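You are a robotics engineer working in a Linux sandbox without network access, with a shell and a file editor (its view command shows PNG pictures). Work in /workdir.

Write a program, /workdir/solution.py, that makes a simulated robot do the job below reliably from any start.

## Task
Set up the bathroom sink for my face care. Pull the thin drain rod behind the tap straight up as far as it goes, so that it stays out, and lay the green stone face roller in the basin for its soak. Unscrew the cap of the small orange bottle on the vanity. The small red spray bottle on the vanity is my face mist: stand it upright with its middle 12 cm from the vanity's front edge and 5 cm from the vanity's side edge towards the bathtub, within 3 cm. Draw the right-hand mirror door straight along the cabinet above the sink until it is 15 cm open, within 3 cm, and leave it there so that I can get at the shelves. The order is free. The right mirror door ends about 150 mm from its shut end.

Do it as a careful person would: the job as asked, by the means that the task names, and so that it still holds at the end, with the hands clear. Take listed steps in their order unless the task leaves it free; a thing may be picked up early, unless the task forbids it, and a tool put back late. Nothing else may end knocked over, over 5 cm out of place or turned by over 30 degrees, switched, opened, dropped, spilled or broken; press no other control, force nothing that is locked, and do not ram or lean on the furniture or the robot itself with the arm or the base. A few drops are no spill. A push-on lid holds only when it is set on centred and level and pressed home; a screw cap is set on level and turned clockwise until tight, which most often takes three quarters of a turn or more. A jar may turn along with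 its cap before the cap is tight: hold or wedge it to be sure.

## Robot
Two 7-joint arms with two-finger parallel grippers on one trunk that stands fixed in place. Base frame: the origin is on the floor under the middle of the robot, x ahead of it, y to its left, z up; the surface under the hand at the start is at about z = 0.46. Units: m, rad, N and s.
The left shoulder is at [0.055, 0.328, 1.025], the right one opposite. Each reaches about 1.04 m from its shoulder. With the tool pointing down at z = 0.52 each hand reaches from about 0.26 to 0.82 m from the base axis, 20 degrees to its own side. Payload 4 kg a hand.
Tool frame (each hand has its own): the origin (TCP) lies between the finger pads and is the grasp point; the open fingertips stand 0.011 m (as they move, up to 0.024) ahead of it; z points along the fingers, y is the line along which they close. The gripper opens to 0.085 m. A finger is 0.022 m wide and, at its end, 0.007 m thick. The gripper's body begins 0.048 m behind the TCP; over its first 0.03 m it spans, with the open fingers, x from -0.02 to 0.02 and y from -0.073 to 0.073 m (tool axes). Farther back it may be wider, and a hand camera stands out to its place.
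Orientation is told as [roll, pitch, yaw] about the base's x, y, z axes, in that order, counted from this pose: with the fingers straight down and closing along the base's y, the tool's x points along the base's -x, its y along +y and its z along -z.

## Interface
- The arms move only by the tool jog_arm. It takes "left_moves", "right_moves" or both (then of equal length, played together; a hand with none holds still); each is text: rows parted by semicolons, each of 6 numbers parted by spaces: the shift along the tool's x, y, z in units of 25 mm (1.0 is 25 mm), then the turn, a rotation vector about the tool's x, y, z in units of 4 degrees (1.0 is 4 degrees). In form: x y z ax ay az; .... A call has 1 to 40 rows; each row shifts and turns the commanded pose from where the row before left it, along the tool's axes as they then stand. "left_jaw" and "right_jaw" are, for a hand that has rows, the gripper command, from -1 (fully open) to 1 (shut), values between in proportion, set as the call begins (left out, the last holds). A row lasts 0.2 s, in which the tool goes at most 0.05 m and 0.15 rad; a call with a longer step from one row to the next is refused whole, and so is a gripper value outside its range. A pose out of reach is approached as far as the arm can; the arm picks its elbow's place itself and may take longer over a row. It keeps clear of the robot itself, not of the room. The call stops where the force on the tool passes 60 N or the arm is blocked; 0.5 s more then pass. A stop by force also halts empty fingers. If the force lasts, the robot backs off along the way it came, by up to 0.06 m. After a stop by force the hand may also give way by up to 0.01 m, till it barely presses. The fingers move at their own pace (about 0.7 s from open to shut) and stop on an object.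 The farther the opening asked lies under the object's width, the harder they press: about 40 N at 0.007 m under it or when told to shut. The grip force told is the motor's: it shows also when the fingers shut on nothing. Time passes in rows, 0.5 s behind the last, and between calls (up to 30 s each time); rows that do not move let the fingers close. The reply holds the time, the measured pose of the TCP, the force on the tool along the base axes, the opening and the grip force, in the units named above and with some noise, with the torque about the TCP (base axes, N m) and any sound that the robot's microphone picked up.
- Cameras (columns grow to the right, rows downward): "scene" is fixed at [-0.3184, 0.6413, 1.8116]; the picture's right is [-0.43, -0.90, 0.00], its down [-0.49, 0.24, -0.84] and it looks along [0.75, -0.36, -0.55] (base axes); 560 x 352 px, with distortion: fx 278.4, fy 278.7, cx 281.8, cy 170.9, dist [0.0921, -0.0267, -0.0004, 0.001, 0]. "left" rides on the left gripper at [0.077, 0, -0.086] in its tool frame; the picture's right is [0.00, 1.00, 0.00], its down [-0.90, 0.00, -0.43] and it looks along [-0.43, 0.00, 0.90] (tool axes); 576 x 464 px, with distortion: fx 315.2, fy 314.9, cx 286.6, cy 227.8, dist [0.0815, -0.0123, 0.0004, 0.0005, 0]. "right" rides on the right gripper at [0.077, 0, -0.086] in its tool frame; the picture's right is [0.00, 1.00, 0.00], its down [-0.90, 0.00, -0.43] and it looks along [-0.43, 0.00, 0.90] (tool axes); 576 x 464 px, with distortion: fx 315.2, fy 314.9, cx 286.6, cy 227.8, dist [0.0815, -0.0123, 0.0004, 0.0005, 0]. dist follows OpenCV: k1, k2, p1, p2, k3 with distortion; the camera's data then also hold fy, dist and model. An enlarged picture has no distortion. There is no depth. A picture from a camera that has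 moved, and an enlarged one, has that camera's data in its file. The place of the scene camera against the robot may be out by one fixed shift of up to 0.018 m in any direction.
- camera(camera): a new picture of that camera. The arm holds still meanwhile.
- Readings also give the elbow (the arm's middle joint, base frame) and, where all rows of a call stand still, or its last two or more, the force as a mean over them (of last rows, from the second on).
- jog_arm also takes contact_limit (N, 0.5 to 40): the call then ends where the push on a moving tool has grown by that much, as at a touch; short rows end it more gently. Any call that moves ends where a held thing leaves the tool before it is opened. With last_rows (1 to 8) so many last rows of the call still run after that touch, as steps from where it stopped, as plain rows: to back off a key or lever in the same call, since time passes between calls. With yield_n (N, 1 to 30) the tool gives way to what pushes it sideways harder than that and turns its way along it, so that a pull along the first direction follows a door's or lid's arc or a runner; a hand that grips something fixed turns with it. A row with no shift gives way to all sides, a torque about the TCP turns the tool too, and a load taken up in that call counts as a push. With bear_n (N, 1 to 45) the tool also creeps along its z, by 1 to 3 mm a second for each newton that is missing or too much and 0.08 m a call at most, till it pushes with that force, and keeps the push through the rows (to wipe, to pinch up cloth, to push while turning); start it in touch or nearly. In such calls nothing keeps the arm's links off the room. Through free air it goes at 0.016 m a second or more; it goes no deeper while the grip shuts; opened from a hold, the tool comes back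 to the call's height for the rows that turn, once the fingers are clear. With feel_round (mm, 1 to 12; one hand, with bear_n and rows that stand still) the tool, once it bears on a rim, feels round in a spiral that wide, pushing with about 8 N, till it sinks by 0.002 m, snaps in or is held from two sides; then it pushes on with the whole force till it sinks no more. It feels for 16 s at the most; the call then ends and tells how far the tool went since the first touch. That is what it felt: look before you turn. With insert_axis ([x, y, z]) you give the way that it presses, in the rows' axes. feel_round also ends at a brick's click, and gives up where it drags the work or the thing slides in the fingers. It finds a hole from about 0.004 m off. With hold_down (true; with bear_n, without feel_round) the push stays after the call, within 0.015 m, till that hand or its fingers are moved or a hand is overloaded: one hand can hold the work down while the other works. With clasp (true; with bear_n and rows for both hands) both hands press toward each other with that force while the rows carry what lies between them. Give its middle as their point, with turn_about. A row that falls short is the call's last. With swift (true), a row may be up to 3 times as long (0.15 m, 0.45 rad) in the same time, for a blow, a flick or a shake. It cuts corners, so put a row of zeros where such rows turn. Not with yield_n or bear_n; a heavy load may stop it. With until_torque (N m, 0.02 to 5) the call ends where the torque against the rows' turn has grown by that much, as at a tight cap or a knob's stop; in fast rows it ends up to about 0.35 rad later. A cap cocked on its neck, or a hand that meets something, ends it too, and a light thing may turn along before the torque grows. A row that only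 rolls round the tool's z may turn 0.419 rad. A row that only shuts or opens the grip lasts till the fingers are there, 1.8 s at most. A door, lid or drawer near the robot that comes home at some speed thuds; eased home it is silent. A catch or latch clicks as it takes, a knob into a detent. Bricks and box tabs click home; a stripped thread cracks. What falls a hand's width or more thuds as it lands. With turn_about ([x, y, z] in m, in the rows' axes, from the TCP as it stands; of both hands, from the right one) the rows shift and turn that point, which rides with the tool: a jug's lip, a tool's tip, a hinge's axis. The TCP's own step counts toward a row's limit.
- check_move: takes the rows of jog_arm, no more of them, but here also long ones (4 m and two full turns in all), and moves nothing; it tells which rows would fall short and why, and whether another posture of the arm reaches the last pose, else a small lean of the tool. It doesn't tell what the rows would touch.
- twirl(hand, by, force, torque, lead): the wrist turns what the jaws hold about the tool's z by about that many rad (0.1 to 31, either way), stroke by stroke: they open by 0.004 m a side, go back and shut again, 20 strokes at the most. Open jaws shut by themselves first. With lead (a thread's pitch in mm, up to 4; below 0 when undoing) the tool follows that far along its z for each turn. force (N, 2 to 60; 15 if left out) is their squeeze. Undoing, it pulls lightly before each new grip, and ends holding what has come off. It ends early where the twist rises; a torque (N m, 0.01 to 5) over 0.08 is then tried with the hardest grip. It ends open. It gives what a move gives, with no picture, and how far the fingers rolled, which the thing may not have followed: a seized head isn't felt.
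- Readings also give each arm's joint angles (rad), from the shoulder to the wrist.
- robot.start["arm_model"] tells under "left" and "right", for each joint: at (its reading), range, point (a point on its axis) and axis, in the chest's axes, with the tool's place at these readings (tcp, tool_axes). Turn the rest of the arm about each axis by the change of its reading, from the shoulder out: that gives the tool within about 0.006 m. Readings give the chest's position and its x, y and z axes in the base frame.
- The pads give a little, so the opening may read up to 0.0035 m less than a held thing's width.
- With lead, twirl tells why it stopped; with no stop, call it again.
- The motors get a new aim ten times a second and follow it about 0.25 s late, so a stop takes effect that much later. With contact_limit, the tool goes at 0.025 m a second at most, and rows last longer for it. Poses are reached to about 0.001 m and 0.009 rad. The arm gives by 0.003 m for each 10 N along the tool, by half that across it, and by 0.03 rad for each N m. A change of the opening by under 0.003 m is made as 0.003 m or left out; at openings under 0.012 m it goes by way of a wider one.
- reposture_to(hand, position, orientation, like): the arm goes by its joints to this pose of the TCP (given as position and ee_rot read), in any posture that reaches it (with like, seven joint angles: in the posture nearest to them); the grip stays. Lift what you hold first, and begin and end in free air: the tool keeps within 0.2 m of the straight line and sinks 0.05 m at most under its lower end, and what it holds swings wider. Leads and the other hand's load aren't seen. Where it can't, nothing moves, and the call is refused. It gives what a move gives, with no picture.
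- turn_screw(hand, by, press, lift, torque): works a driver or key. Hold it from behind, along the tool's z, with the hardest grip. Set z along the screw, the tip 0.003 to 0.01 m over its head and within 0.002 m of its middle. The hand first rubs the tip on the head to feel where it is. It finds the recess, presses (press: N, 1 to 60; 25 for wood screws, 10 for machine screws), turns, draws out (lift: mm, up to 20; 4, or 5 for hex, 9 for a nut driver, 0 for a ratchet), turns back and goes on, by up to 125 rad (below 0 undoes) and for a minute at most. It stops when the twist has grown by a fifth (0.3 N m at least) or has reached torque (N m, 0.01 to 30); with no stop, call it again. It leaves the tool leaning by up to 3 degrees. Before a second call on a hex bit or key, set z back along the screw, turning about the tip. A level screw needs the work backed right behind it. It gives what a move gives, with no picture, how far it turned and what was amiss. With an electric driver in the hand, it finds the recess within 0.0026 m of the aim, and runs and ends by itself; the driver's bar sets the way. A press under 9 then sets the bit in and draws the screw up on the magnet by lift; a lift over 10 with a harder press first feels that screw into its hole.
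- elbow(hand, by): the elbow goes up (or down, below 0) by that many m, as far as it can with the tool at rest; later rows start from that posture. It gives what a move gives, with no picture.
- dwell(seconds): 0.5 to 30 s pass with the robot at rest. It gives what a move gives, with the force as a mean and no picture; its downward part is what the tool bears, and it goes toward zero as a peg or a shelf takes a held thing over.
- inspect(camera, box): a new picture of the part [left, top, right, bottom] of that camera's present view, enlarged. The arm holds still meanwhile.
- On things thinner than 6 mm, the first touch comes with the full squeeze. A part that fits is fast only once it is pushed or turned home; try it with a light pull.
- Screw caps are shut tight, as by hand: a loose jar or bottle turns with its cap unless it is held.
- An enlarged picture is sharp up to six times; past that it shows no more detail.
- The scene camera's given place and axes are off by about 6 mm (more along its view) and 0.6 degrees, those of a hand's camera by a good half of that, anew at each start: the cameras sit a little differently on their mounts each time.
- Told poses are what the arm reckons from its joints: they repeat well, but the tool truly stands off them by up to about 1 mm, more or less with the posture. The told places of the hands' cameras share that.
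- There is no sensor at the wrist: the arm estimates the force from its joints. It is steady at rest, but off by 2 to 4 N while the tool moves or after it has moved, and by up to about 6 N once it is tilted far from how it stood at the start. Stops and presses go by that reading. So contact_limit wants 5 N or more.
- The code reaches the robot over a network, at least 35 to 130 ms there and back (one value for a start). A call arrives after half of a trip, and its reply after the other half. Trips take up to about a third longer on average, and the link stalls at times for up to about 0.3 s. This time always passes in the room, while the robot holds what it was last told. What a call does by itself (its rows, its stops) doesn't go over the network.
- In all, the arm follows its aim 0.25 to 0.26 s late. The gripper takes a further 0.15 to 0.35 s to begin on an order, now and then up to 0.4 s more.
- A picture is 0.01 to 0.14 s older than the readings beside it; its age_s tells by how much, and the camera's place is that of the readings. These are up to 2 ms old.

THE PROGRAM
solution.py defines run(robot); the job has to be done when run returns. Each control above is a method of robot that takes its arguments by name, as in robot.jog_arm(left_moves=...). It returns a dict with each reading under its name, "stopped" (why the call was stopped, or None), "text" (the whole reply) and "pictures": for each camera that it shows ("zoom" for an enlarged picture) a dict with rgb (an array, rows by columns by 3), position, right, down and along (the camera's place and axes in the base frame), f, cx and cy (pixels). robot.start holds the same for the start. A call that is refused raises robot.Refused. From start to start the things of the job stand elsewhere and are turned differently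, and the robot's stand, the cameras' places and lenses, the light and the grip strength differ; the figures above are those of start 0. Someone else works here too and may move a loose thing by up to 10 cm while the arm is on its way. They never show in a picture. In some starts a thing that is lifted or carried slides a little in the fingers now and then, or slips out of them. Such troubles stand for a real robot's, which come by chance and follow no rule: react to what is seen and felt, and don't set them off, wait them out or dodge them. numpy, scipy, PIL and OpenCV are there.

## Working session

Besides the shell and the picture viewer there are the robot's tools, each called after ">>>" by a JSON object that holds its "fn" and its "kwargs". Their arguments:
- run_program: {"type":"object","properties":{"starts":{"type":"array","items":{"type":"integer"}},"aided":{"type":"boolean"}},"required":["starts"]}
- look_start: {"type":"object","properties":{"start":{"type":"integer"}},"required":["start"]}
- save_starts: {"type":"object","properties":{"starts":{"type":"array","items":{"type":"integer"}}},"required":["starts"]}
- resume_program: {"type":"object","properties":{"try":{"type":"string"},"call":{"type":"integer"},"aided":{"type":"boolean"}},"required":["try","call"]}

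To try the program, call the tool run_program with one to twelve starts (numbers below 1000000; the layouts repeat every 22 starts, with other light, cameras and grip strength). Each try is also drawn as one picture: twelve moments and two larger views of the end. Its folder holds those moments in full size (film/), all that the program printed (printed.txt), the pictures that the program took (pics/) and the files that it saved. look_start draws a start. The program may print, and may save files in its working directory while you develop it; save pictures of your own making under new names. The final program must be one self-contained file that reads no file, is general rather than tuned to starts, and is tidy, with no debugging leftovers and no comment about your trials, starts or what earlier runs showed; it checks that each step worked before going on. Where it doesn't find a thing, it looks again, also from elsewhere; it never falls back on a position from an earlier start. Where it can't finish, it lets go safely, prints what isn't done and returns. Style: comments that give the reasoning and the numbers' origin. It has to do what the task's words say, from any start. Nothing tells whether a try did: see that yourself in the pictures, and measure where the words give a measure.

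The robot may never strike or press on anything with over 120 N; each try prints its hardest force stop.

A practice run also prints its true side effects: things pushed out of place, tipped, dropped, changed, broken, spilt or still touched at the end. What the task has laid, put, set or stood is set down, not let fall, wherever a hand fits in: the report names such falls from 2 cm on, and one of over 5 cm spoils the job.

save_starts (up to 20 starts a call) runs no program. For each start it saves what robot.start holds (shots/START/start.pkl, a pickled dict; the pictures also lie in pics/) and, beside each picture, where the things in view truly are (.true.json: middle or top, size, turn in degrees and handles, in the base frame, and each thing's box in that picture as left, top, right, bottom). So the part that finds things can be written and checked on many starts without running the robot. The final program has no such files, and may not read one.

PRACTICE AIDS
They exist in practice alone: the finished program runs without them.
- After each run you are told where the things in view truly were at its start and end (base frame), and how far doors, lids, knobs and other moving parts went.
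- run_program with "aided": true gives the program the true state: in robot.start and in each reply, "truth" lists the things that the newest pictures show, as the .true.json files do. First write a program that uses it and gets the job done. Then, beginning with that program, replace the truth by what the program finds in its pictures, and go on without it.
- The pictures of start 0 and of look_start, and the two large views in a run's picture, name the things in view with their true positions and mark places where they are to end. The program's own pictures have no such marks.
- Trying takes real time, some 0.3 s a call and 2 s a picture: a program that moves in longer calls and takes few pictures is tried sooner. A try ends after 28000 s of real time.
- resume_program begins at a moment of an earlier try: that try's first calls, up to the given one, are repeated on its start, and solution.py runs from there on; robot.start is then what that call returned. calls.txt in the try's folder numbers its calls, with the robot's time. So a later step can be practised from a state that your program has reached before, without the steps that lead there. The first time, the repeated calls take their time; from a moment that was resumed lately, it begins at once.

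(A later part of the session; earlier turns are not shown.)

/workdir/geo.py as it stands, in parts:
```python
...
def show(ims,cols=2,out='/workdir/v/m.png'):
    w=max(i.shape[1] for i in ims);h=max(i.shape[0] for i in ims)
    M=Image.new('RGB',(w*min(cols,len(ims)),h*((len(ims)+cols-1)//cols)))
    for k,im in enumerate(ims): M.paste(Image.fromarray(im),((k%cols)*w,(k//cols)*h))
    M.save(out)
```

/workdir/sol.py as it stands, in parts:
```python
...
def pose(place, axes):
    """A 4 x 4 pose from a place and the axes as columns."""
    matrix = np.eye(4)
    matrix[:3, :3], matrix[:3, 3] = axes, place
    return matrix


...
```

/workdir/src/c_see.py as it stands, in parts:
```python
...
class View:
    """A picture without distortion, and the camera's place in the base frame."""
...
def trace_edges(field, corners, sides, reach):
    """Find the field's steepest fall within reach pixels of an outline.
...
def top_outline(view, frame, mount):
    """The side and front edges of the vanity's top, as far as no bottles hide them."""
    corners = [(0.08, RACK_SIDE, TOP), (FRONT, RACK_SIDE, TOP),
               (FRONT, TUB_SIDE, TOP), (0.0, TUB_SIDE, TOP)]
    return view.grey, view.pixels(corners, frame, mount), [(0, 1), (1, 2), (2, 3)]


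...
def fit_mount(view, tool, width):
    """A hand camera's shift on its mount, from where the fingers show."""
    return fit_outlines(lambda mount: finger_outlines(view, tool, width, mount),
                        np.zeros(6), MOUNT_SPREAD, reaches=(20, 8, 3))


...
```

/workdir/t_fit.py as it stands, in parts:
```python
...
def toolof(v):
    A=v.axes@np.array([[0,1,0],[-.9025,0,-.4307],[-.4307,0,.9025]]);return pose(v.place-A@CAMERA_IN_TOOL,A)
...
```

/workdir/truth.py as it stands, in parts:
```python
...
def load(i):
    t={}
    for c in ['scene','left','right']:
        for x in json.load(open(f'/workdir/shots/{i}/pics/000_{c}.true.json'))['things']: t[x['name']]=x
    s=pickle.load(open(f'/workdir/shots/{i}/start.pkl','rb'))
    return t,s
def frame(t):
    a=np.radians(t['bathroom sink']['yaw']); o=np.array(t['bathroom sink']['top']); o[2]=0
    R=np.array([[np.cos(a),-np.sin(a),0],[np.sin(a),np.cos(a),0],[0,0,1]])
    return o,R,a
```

```bash
cd /workdir && cat src/f_job.py src/y_debug.py dev_run.py; cat truth.py geo.py mont.py
```

```text
# --------------------------------------------------------------- the job ----

MIST_GOAL = np.array([FRONT + 0.12, TUB_SIDE - 0.05, TOP])
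DOOR_GOAL = 0.15
BOTTLE_COLOURS = {"mist": "red", "gel": "orange"}
BOTTLE_OPENING = 0.054      # 0.01 to spare on each side of a bottle
CARRY_HEIGHT = 0.008        # from so low a bottle that slips out stays standing


def heading_of(direction):
    return np.degrees(np.arctan2(direction[1], direction[0]))


def degrees_apart(a, b):
    return abs((a - b + 180) % 360 - 180)


def bottle_grasp(foot, heading, dip, camera_up=True):
    """A grasp on a bottle's straight part, just above its middle of mass.

    The steeper the hand, the more it holds with its fingertips, so that the
    palm stays off the bottle's head.
    """
    axes, steep = aimed(heading, dip, camera_up), np.sin(np.radians(dip))
    return backed(pose(foot + (0.034 + 0.012 * steep) * UP, axes), 0.008 + 0.005 * steep)


class Job:
    def __init__(self, robot):
        self.robot = robot
        self.hands = Hands(robot)
        self.planner = self.hands.planner
        self.near = None        # the hand whose shoulder is nearer to the basin
        self.feet = {}          # bottle -> where it stands
        self.roller = None      # its middle and its direction
        self.calibrated = set()

    # --- looking ---

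    def view_from_above(self, hand, spot, height, headings=range(-180, 180, 15)):
        """Take a picture straight down on a spot; returns it with the picture's heading."""
        options = []
        for heading in headings:
            axes = aimed(heading, 90 - CAMERA_DIP)
            options.append((2 * [pose(spot + height * UP - axes @ CAMERA_IN_TOOL, axes)], 0.0))
        choices = self.planner.rank(hand, options, [(FULL_OPENING,)], least=FREE_MARGIN)
        choice = self.hands.travel(choices, FULL_OPENING)
        return self.hands.look(hand), headings[choice.option]

    def locate_vanity(self):
        """Find the vanity roughly in the first pictures, then exactly from above."""
        hands = self.hands
        place, match = find_vanity([View(p) for p in self.robot.start["pictures"].values()])
        if match < 0.35:
            raise Trouble("the vanity doesn't show in the pictures")
        self.planner.set_frame(level_pose(*place))
        hand = self.near = min(HANDS, key=lambda h: np.hypot(*self.planner.arms[h].shoulder[:2]))
        view, first = self.view_from_above(hand, np.array([-0.08, 0.0, TOP]), 0.5)
        shots = [(view, hands.in_base(hand), hands.width(hand))]
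        # From this height both fingers show before the bright top.
        view, _ = self.view_from_above(hand, np.array([-0.04, 0.0, TOP]), 0.38, [
            heading for heading in range(-180, 180, 15) if degrees_apart(heading, first) >= 75])
        shots.append((view, hands.in_base(hand), hands.width(hand)))
        mount, _ = fit_mount(*shots[-1])
        place, mount, share = fit_vanity(shots, place, mount)
        if DEBUG: print('vanity', place, 'mount', mount, 'share', share, 'match', match)
        if share < 0.4:
            raise Trouble("the vanity's edges don't show where they should")
        self.planner.set_frame(level_pose(*place))
        hands.mounts[hand] = mount
        self.calibrated.add(hand)
        for view, _, _ in shots:
            view.frame, view.mount = self.planner.frame, mount
        self.update([view for view, _, _ in shots])

    def update(self, views):
        """Note where the pictures show the loose things."""
        for name, colour in BOTTLE_COLOURS.items():
            foot = find_bottle(views, colour)
            if foot is not None:
                self.put_bottle(name, foot)
        self.put_roller(find_roller(views) or self.roller)

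    def put_bottle(self, name, foot):
        self.feet[name] = foot
        radius, height = ((SPRAY_HEAD_RADIUS, MIST_HEIGHT) if name == "mist"
                          else (CAP_RADIUS, CAP_FOOT + CAP_HEIGHT))
        self.planner.things[name] = [(*foot[:2], BOTTLE_RADIUS, TOP, TOP + 0.068),
                                     (*foot[:2], radius, TOP, TOP + height)]

    def put_roller(self, roller):
        self.roller = roller
        if roller is not None:
            middle, along = roller
            self.planner.things["roller"] = [
                (*(middle + step * along)[:2], 0.018, middle[2], middle[2] + 0.018)
                for step in np.linspace(-0.055, 0.055, 5)]

    def close_look(self, hand):
        """A picture by a hand near its work; the first one also calibrates its camera."""
        view = self.hands.look(hand)
        if hand not in self.calibrated:
            mount, share = fit_mount(view, self.hands.in_base(hand), self.hands.width(hand))
            if DEBUG: print('mount', hand, mount, share)
            if share > 0.6:
                view.mount = self.hands.mounts[hand] = mount
                self.calibrated.add(hand)
        return view

    def overview(self):
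        """Look over the whole top again."""
        view, _ = self.view_from_above(self.near, np.array([-0.06, 0.0, TOP]), 0.48)
        self.update([view])
        return view

    # --- the drain rod ---

    def pull_rod(self):
        hands, opening = self.hands, 0.026
        options = []
        # The camera stays on the room's side, where it sees the knob before the splash back.
        for heading, dip in product(range(-40, 41, 10), (55, 62, 70, 78)):
            grasp = backed(pose(KNOB, aimed(heading, dip, camera_up=False)), 0.014)
            options.append(([backed(grasp, 0.045), grasp, shifted(grasp, 0.1 * UP)],
                            abs(heading) / 100 + abs(dip - 70) / 40))
        choice = hands.travel(self.planner.rank(self.near, options, 2 * [(opening,)]), opening)
        hand, (above, grasp, clear) = choice.hand, choice.script
        view = self.close_look(hand)
        hands.settle(hand, grasp)
        view = self.close_look(hand)
        width = hands.grip(hand, 0.0)
        start, pull = hands.tool(hand)[2, 3], hands.force(hand)
        print('rod grip', width, pull)
        for k in range(16):
            hands.jog(hand, [shifted(hands.aim(hand), 0.003 * UP)], speed=0.015)
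            print('  ', round(hands.tool(hand)[2, 3] - start, 4), hands.force(hand) - pull, hands.width(hand))
            if (pull - hands.force(hand))[2] > 30:
                break
        hands.line(hand, hands.tool(hand))
        hands.grip(hand, opening)
        hands.line(hand, shifted(above, ROD_TRAVEL * UP))
        view = self.close_look(hand)
        hands.line(hand, shifted(above, 0.07 * UP))

    # --- the mirror door ---

    def open_door(self):
        hands, opening = self.hands, 0.04
        way = np.array([0.0, DOOR_GOAL, 0.0])
        options = []
        for heading, dip, camera_up in product((0,), (-20, -10, 0, 10), (True, False)):
            axes = aimed(heading, dip, camera_up)
            # The pads' foremost corner stays 0.003 off the glass.
            lead = tip_lead(HANDLE_SIZE[1]) * axes[:, 2] + 0.011 * abs(axes[0, 0]) * np.eye(3)[0]
            grasp = pose(np.r_[MIRROR - 0.003, HANDLE[1:]] - lead, axes)
            end = shifted(grasp, way)
            options.append(([backed(grasp, 0.06), grasp, end, backed(end, 0.06)], abs(dip) / 40))
        legs = 3 * [(opening, ("cabinet", "handle"))]
        choice = hands.travel(self.planner.rank(self.near, options, legs), opening)
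        hand, (before, grasp, end, after) = choice.hand, choice.script
        view = self.close_look(hand)
        hands.settle(hand, grasp)
        width = hands.grip(hand, 0.0)
        print('door grip', width, hands.force(hand))
        for k in range(1, 4):
            hands.jog(hand, [shifted(grasp, way * k / 3)], speed=0.04)
            print('  ', hands.tool(hand)[:3, 3] - grasp[:3, 3], hands.force(hand), hands.width(hand))
        hands.grip(hand, opening)
        hands.line(hand, after)
        view = self.close_look(hand)

    # --- the roller ---

    def lay_roller(self):
        hands, opening = self.hands, 0.04
        middle, along = self.roller
        balance = middle + 0.008 * along        # the stone head is the heavier end
        bed = np.array([-0.025, 0.0, BASIN_FLOOR])
        options = []
        for flip, dip, camera_up in product((0, 180), (90, 75, 60, 45), (True, False)):
            if dip == 90 and not camera_up:
                continue
            axes = aimed(heading_of(along) + flip, dip, camera_up)
            # The pads' lowest corner stays 0.0015 above the top.
            lead = tip_lead(ROLLER_THICKNESS) * axes[:, 2] - 0.011 * abs(axes[2, 0]) * UP
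            grasp = pose(balance + 0.0015 * UP - lead + 0.004 * axes[:, 2] * [1, 1, 0], axes)
            for lie in (-90, 90):       # lengthwise in the oval basin
                turn = (lie - heading_of(along) + 180) % 360 - 180
                laid = shifted(swung(grasp, middle, np.radians(turn)), bed - middle)
                way = [shifted(laid, [-0.045, 0.0, TOP - BASIN_FLOOR + 0.012]),
                       shifted(laid, [-0.025, 0.0, 0.06]), shifted(laid, 0.025 * UP)]
                options.append(([backed(grasp, 0.07), grasp, shifted(grasp, 0.012 * UP), *way,
                                 shifted(laid, 0.005 * UP)], (90 - dip) / 40 + abs(turn) / 120))
        legs = [(opening, ("roller", "vanity"))] + 5 * [(0.03, ("vanity",), ("roller",))]
        choice = hands.travel([choice for hand in HANDS
                               for choice in self.planner.rank(hand, options, legs)], opening)
        hand, (before, grasp, lifted, *way, laid) = choice.hand, choice.script
        seen = find_roller([self.close_look(hand)])
        print('roller', self.roller, seen)
        hands.settle(hand, grasp)
        seen = find_roller([self.close_look(hand)])
        print('roller', seen)
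        print('roller grip', hands.grip(hand, 0.0), hands.force(hand))
        hands.line(hand, lifted, *way)
        print('touch', hands.lower(hand, shifted(laid, -0.015 * UP)), hands.tool(hand)[:3, 3] - laid[:3, 3], hands.force(hand), hands.width(hand))
        self.close_look(hand)
        hands.grip(hand, 0.03)
        hands.line(hand, *way[::-1], shifted(way[0], 0.08 * UP))
        self.planner.things.pop("roller")
        print('in basin', find_roller([self.close_look(hand)], BASIN_FLOOR))

    # --- the bottles ---

    def carry_choices(self, name, foot, goal, swings):
        """Ways for either hand to take a bottle at foot and stand it at goal."""
        # A bend in the way keeps the bottle over the flat of the top.
        bend = (foot + goal) / 2
        bend[:2] = BASIN_MIDDLE + (bend[:2] - BASIN_MIDDLE) * max(1, 1.25 / basin_radius(bend))
        options = []
        for heading, dip, camera_up, swing in product(
                range(-120, 121, 15), (20, 35, 50, 65, 80), (True, False), swings):
            grasp = bottle_grasp(foot, heading, dip, camera_up)
            over_bend, stood = (
                shifted(swung(grasp, foot, np.radians(swing) * share), place - foot)
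                for share, place in ((0.5, bend), (1.0, goal)))
            lifted = [shifted(tool, CARRY_HEIGHT * UP) for tool in (grasp, over_bend, stood)]
            options.append(([backed(grasp, 0.07), grasp, *lifted, stood, backed(stood, 0.07)],
                            abs(dip - 45) / 100 + abs(swing) / 60))
        legs = [(BOTTLE_OPENING,)] + 4 * [(2 * BOTTLE_RADIUS, (), (name,))]
        legs += [(BOTTLE_OPENING, (), (name,))]
        return [choice for hand in HANDS for choice in self.planner.rank(hand, options, legs)]

    def carry_bottle(self, name, goal, swings=(0, -30, 30, -60, 60)):
        hands, foot = self.hands, self.feet[name]
        choice = hands.travel(self.carry_choices(name, foot, goal, swings), BOTTLE_OPENING)
        hand, (before, grasp, *way, stood, after) = choice.hand, choice.script
        seen = find_bottle([self.close_look(hand)], BOTTLE_COLOURS[name])
        print(name, foot, seen, grasp[:3, 2], grasp[:3, 0])
        hands.settle(hand, shifted(grasp, seen - foot))
        print(find_bottle([self.close_look(hand)], BOTTLE_COLOURS[name]))
        print('grip', hands.grip(hand, 0.0), hands.force(hand))
        hands.line(hand, *way)
        print('touch', hands.lower(hand, shifted(stood, -0.002 * UP)), hands.tool(hand)[:3, 3] - stood[:3, 3], hands.force(hand), hands.width(hand))
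        hands.grip(hand, BOTTLE_OPENING)
        hands.line(hand, after)
        self.put_bottle(name, goal)
        print(find_bottle([self.close_look(hand)], BOTTLE_COLOURS[name]))
DEBUG=False
DEBUG=True
np.set_printoptions(precision=4,suppress=True,linewidth=200)
def run(robot):
    J=Job(robot)
    t={x['name']:x for x in robot.start['truth']}
    F=level_pose(*t['bathroom sink']['top'][:2],np.radians(t['bathroom sink']['yaw']))
    J.locate_vanity()
    D=np.linalg.inv(F)@J.planner.frame;print('FRAME ERR',D[:3,3],D[1,0])
    for n,k in[('mist','face mist bottle'),('gel','travel shower gel')]: print(n,J.feet.get(n),moved(np.linalg.inv(F),t[k]['centre']))
    print(J.roller,moved(np.linalg.inv(F),t['jade face roller']['centre']))
    J.pull_rod();J.lay_roller();J.carry_bottle('mist',MIST_GOAL);J.open_door()
import json,pickle,numpy as np
def load(i):
    t={}
    for c in ['scene','left','right']:
        for x in json.load(open(f'/workdir/shots/{i}/pics/000_{c}.true.json'))['things']: t[x['name']]=x
    s=pickle.load(open(f'/workdir/shots/{i}/start.pkl','rb'))
    return t,s
def frame(t):
    a=np.radians(t['bathroom sink']['yaw']); o=np.array(t['bathroom sink']['top']); o[2]=0
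    R=np.array([[np.cos(a),-np.sin(a),0],[np.sin(a),np.cos(a),0],[0,0,1]])
    return o,R,a
import numpy as np, json, cv2, re
from PIL import Image
from truth import load,frame
np.set_printoptions(precision=4,suppress=True,linewidth=200)
def pic(path,start=None):
    """picture with camera in vanity frame (if start given)"""
    d=json.load(open(path[:-4]+'.json')); d['rgb']=np.array(Image.open(path).convert('RGB'))
    for k in ['position','right','down','along']: d[k]=np.array(d[k],float)
    if start is None:
        m=re.search(r'start(\d+)',path) or re.search(r'shots/(\d+)',path); start=int(m.group(1))
    if start is not False:
        o,R,a=frame(load(start%22)[0])
        d['position']=R.T@(d['position']-o)
        for k in ['right','down','along']: d[k]=R.T@d[k]
    return d
def KD(d): return np.array([[d['f'],0,d['cx']],[0,d.get('fy',d['f']),d['cy']],[0,0,1]]),np.array(d.get('dist',[0]*5),float)
def proj(d,P):
    P=np.asarray(P,float);Q=(P-d['position'])@np.c_[d['right'],d['down'],d['along']]
    x,y=Q[...,0]/Q[...,2],Q[...,1]/Q[...,2];K,D=KD(d);r=x*x+y*y;g=1+D[0]*r+D[1]*r*r
    u=x*g+2*D[2]*x*y+D[3]*(r+2*x*x);v=y*g+D[2]*(r+2*y*y)+2*D[3]*x*y
    bad=(Q[...,2]<0.01)|(r>2.2)
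    return np.where(bad[...,None],-1e4,np.stack([K[0,0]*u+K[0,2],K[1,1]*v+K[1,2]],-1))
def ray(d,px):
    K,D=KD(d);x,y=cv2.undistortPoints(np.array([[px]],float),K,D)[0,0]
    v=x*d['right']+y*d['down']+d['along'];return v/np.linalg.norm(v)
def on(d,px,axis,val):
    v=ray(d,px);return d['position']+v*(val-d['position'][axis])/v[axis]
def tri(*obs):
    A=np.zeros((3,3));b=np.zeros(3)
    for d,px in obs:
        v=ray(d,px);M=np.eye(3)-np.outer(v,v);A+=M;b+=M@d['position']
    p=np.linalg.solve(A,b);return p,[round(float(np.linalg.norm(proj(d,p)-px)),1) for d,px in obs]
def ortho(d,axis,val,ra,rb,res,grid=0.05):
    """rows: ra (first free axis, or z) descending; cols: rb descending"""
    a=np.arange(ra[1],ra[0],-res);b=np.arange(rb[1],rb[0],-res);A,B=np.meshgrid(a,b,indexing='ij');C=np.full_like(A,val)
    P={2:np.stack([A,B,C],-1),0:np.stack([C,B,A],-1),1:np.stack([B,C,A],-1)}[axis]
    m=proj(d,P).astype(np.float32);im=cv2.remap(d['rgb'],m[...,0],m[...,1],cv2.INTER_CUBIC)
    if grid:
        ov=im.copy()
        for g in np.arange(np.ceil(ra[0]/grid),ra[1]/grid)*grid:
            y=int(round((ra[1]-g)/res));cv2.line(ov,(0,y),(9999,y),(0,0,255),1);cv2.putText(im,f'{g:.2f}',(2,y-2),0,0.4,(255,0,255));cv2.putText(ov,f'{g:.2f}',(2,y-2),0,0.4,(255,0,255))
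        for g in np.arange(np.ceil(rb[0]/grid),rb[1]/grid)*grid:
            x=int(round((rb[1]-g)/res));cv2.line(ov,(x,0),(x,9999),(0,0,255),1);cv2.putText(im,f'{g:.2f}',(x+2,12),0,0.4,(255,0,255));cv2.putText(ov,f'{g:.2f}',(x+2,12),0,0.4,(255,0,255))
        im=cv2.addWeighted(im,.7,ov,.3,0)
    return im
def show(ims,cols=2,out='/workdir/v/m.png'):
    w=max(i.shape[1] for i in ims);h=max(i.shape[0] for i in ims)
    M=Image.new('RGB',(w*min(cols,len(ims)),h*((len(ims)+cols-1)//cols)))
    for k,im in enumerate(ims): M.paste(Image.fromarray(im),((k%cols)*w,(k//cols)*h))
    M.save(out)
import sys
from PIL import Image
def mont(out,files,cols=2,scale=1):
    ims=[Image.open(f).convert('RGB') for f in files]
    ims=[i.resize((int(i.width*scale),int(i.height*scale)),Image.LANCZOS) if scale!=1 else i for i in ims]
    w=max(i.width for i in ims);h=max(i.height for i in ims)
    M=Image.new('RGB',(w*min(cols,len(ims)),h*((len(ims)+cols-1)//cols)))
    for k,im in enumerate(ims): M.paste(im,((k%cols)*w,(k//cols)*h))
    M.save(out)
if __name__=='__main__': mont('/workdir/v/m.png',sys.argv[3:],int(sys.argv[1]),float(sys.argv[2]))
```

```bash
cd /workdir && ls runs/ runs/010_start0 runs/010_start0/pics && cat runs/010_start0/printed.txt | head -60 && cat t_fit.py && python mont.py 3 0.9 $(ls runs/010_start0/pics/*.png | head -9)
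```

```text
runs/:
003_start0
004_start3
005_start11
006_start11
009_start3
010_start0

runs/010_start0:
calls.txt
film
film.png
pics
printed.txt
solution.py

runs/010_start0/pics:
000_left.json
000_left.png
000_right.json
000_right.png
000_scene.json
000_scene.png
004_left.json
004_left.png
008_left.json
008_left.png
018_left.json
018_left.png
021_left.json
021_left.png
047_left.json
047_left.png
057_left.json
057_left.png
060_left.json
060_left.png
066_left.json
066_left.png
071_left.json
071_left.png
vanity [ 0.5519  0.4283 -0.001 ] mount [-0.0054  0.     -0.0003 -0.0063  0.0052  0.0011] share 0.62430426716141 match 0.7453423
   bottle score red [np.float32(0.32), np.float32(0.27)]
   bottle score orange [np.float32(1.0), np.float32(0.0)]
   bottle share 0.7 [ 0.0015 -0.002 ]
   roller 0.138 0.027 0.00376875
   roller 0.135 0.027 0.00140175
   roller 0.035 0.029 0.00065025
FRAME ERR [ 0.0069 -0.0037  0.    ] -0.0010360370983128456
mist None [0.051 0.283 0.87 ]
gel [-0.0515 -0.275   0.829 ] [-0.045 -0.277  0.869]
(array([-0.1767, -0.167 ,  0.829 ]), array([0.2307, 0.973 , 0.    ])) [-0.17  -0.169  0.838]
rod grip 0.0115 [-0.2033  3.1998 -1.3   ]
   0.0019 [ 0.8992  0.8009 -1.4   ] 0.0115
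   0.005 [ 0.9994  0.601  -1.5   ] 0.0115
   0.0076 [ 1.4981  1.8016 -1.2   ] 0.0115
   0.0102 [ 1.8983  1.602  -0.5   ] 0.0115
   0.0132 [0.4987 1.3005 0.    ] 0.0115
   0.0167 [0.3978 2.1004 0.1   ] 0.0115
   0.0199 [ 0.0968  3.1001 -0.2   ] 0.0115
   0.0201 [ 0.8969  3.0009 -4.3   ] 0.0115
   0.0201 [ 1.2971  2.8013 -6.5   ] 0.0115
   0.0202 [  2.5971   2.8027 -10.2   ] 0.0115
   0.0202 [  3.897   2.904 -14.   ] 0.0115
   0.0202 [  5.0971   2.8053 -17.4   ] 0.0115
   0.0202 [  6.1971   2.8064 -21.1   ] 0.0115
   0.0202 [  6.8973   2.6071 -24.6   ] 0.0115
   0.0202 [  7.397    2.9077 -24.9   ] 0.0115
   0.0203 [  8.2967   3.2086 -24.9   ] 0.0115
   roller 0.07 0.029 0.001683
   roller 0.134 0.028 0.00137925
roller (array([-0.1767, -0.167 ,  0.829 ]), array([0.2307, 0.973 , 0.    ])) (array([-0.1762, -0.1657,  0.829 ]), array([0.2341, 0.9722, 0.    ]))
   roller 0.084 0.029 0.0008415
roller None
roller grip 0.012 [ 1.4002 -0.1985  2.9   ]
touch True [0.     0.0001 0.0007] [ 2.5007 -0.6974  1.3   ] 0.012
in basin None
Traceback (most recent call last):
  File "solution.py", line 1182, in run
    J.pull_rod();J.lay_roller();J.carry_bottle('mist',MIST_GOAL);J.open_door()
                                ~~~~~~~~~~~~~~^^^^^^^^^^^^^^^^^^
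  File "solution.py", line 1157, in carry_bottle
    hands, foot = self.hands, self.feet[name]
                              ~~~~~~~~~^^^^^^
KeyError: 'mist'
from sol import *
import sol,geo,truth
np.set_printoptions(precision=4,suppress=True,linewidth=200)
sol.DEBUG=False
def toolof(v):
    A=v.axes@np.array([[0,1,0],[-.9025,0,-.4307],[-.4307,0,.9025]]);return pose(v.place-A@CAMERA_IN_TOOL,A)
if __name__=='__main__':
    rel=[]
    for i in range(0,62):
        t,s=truth.load(i);o,R,a=truth.frame(t);F=pose(o,R);out=f'{i:2d}'
        for h in HANDS:
            T=pose(s[h+'_position'],Rotation.from_euler('xyz',s[h+'_ee_rot']).as_matrix()@ZERO_TURN);v=View(s['pictures'][h])
            rel.append(np.r_[(v.place-T[:3,3])@T[:3,:3],(T[:3,:3].T@v.axes).ravel()])
        h='left' if a>-.1 else 'right';v=View(s['pictures'][h]);v.frame=F
        T=pose(s[h+'_position'],Rotation.from_euler('xyz',s[h+'_ee_rot']).as_matrix()@ZERO_TURN)
        m,sh=fit_mount(v,T,s[h+'_grip_width']);v.mount=m;out+=f' mount {(m[:3]*1000).round(1)} {sh:.2f}'
        for n,c in[('travel shower gel','orange'),('face mist bottle','red')]:
            g=moved(np.linalg.inv(F),t[n]['centre']);p=find_bottle([v],c)
            out+=f' {c} {None if p is None else ((p-g)[:2]*1000).round(1)}'
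        print(out)
    print(np.mean(rel,0),np.std(rel,0))
```

View /workdir/v/m.png

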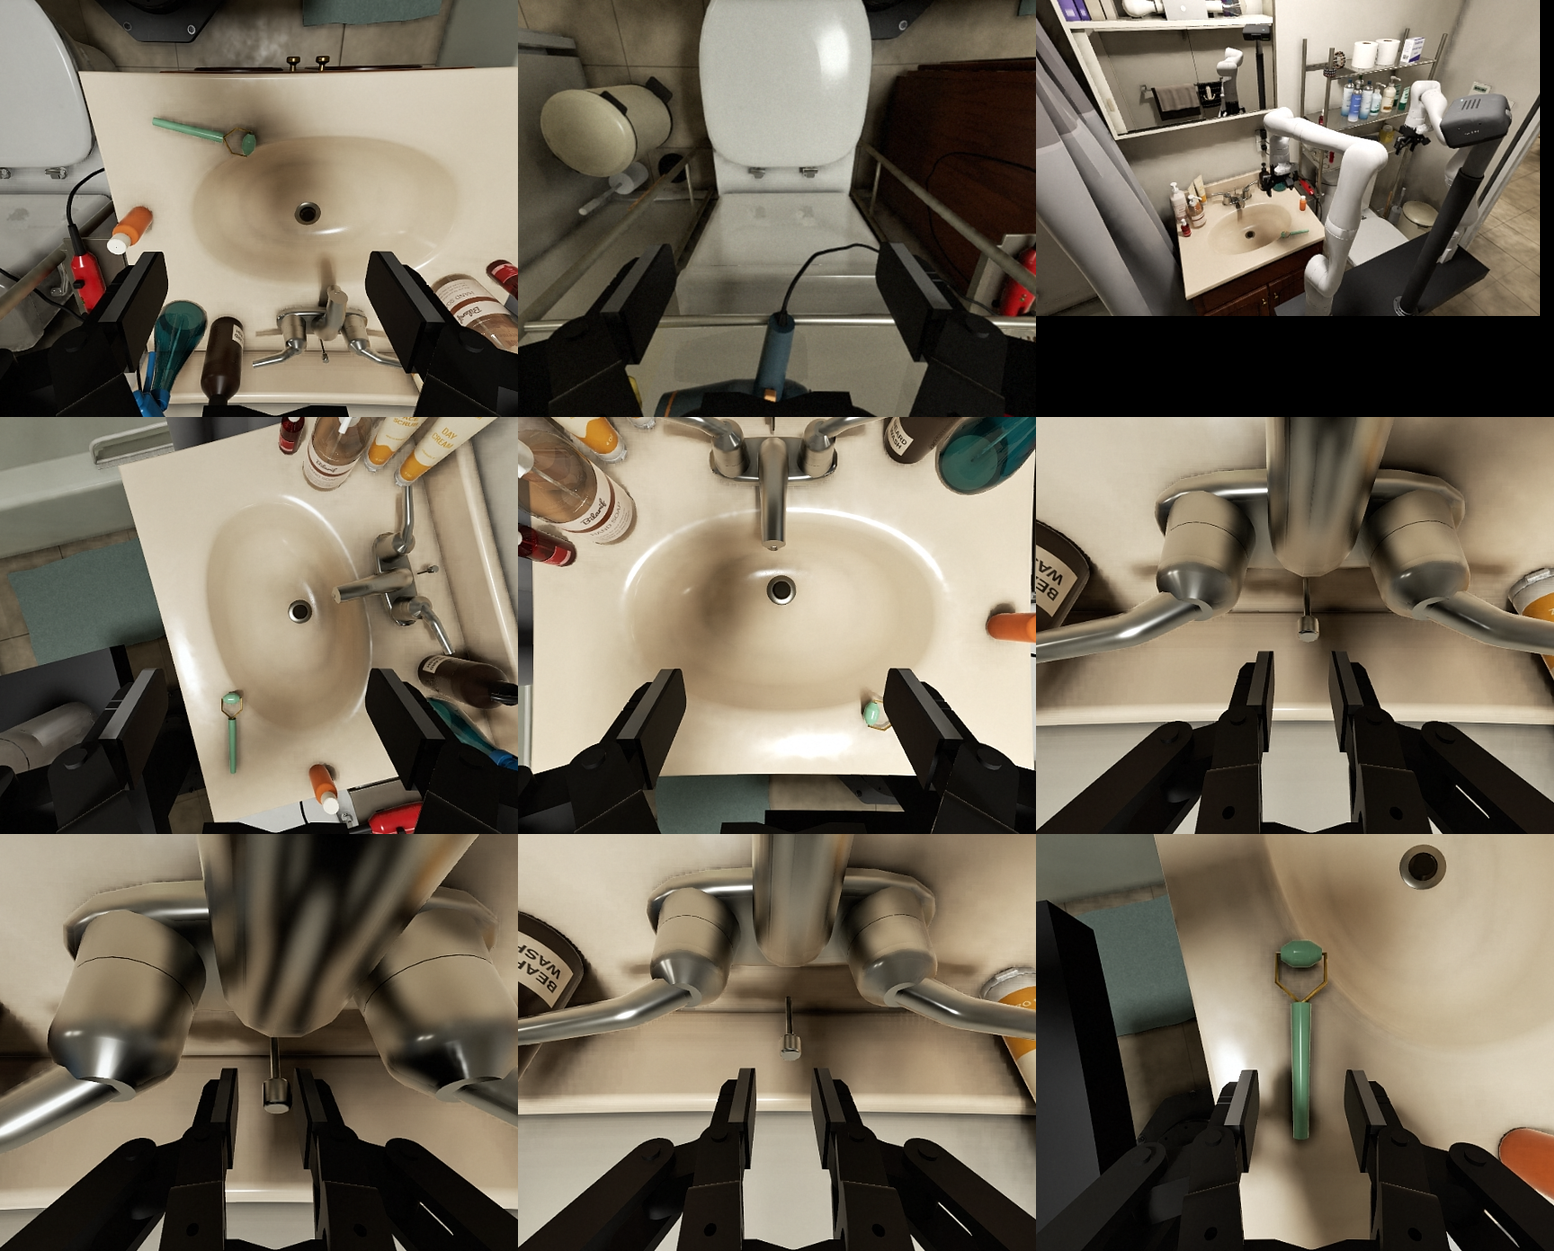

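```bash
cd /workdir && cat > t_van.py <<'EOF'
from t_fit import *
import sys,glob
t,s=truth.load(0);o,R,a=truth.frame(t);F=pose(o,R)
print(t['bathroom sink'])
files=['runs/010_start0/pics/000_left.png','runs/010_start0/pics/004_left.png','runs/010_start0/pics/008_left.png']
vs=[View(geo.pic(f,False)) for f in files]
for v in vs:
    T=toolof(v);m,sh=fit_mount(v,T,0.0851);print('finger',m,sh)
m,_=fit_mount(vs[2],toolof(vs[2]),.0851)
ims=[]
for v in vs:
    for mm in (np.zeros(6),m):
        fld,px,sides=top_outline(v,F,mm)
        (i,j,tt,n,pl),cnt=trace_edges(fld,px,sides,8)
        miss=((pl-px[i]*(1-tt)-px[j]*tt)*n).sum(1)
        print([ (k,len(miss[i==k]),np.round(np.percentile(miss[i==k],[10,50,90]),1)) for k in range(3) if (i==k).any()])
    im=cv2.resize((v.rgb*255).astype(np.uint8),None,fx=1.5,fy=1.5)
    for p in pl: cv2.circle(im,tuple(int(x) for x in p*1.5),1,(0,255,0),-1)
    cv2.polylines(im,[(px*1.5).astype(np.int32)],False,(255,0,0))
    ims.append(im)
geo.show(ims,2)
EOF
python t_van.py
```

```text
{'name': 'bathroom sink', 'top': [0.545, 0.432, 0.706], 'size': [0.1, 0.14], 'yaw': 0.0}
finger [-0.0035  0.001  -0.0008  0.0014 -0.0001  0.0026] 0.8345323741007195
finger [-0.0069 -0.0017 -0.01    0.0003  0.0002  0.0021] 0.6507936507936508
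finger [-0.0036  0.001  -0.0009  0.0019  0.0005  0.0024] 0.8633093525179856
[(0, 77, array([-1.9, -1.7,  4.3])), (1, 182, array([-3.1, -2.9, -2.7]))]
[(0, 72, array([0.9, 1.2, 1.4])), (1, 183, array([-3.2, -2.8, -2.4]))]
[(0, 53, array([-3.1, -0.6,  3.6])), (1, 202, array([-6.8, -6.5, -6.2])), (2, 77, array([-0.5,  0.1,  0.3]))]
[(0, 55, array([-3. , -0.7,  3.3])), (1, 202, array([-4.4, -4.3, -4.1])), (2, 78, array([0.7, 1.1, 1.4]))]
[(0, 100, array([4.2, 6.9, 8.5])), (1, 112, array([-8.5, -8.5, -8.2])), (2, 75, array([-5.5, -4.9,  8.5]))]
[(0, 101, array([2.3, 4.8, 7.1])), (1, 112, array([-8.5, -8. , -7.6])), (2, 75, array([-2.1, -1.7, -1.5]))]
```

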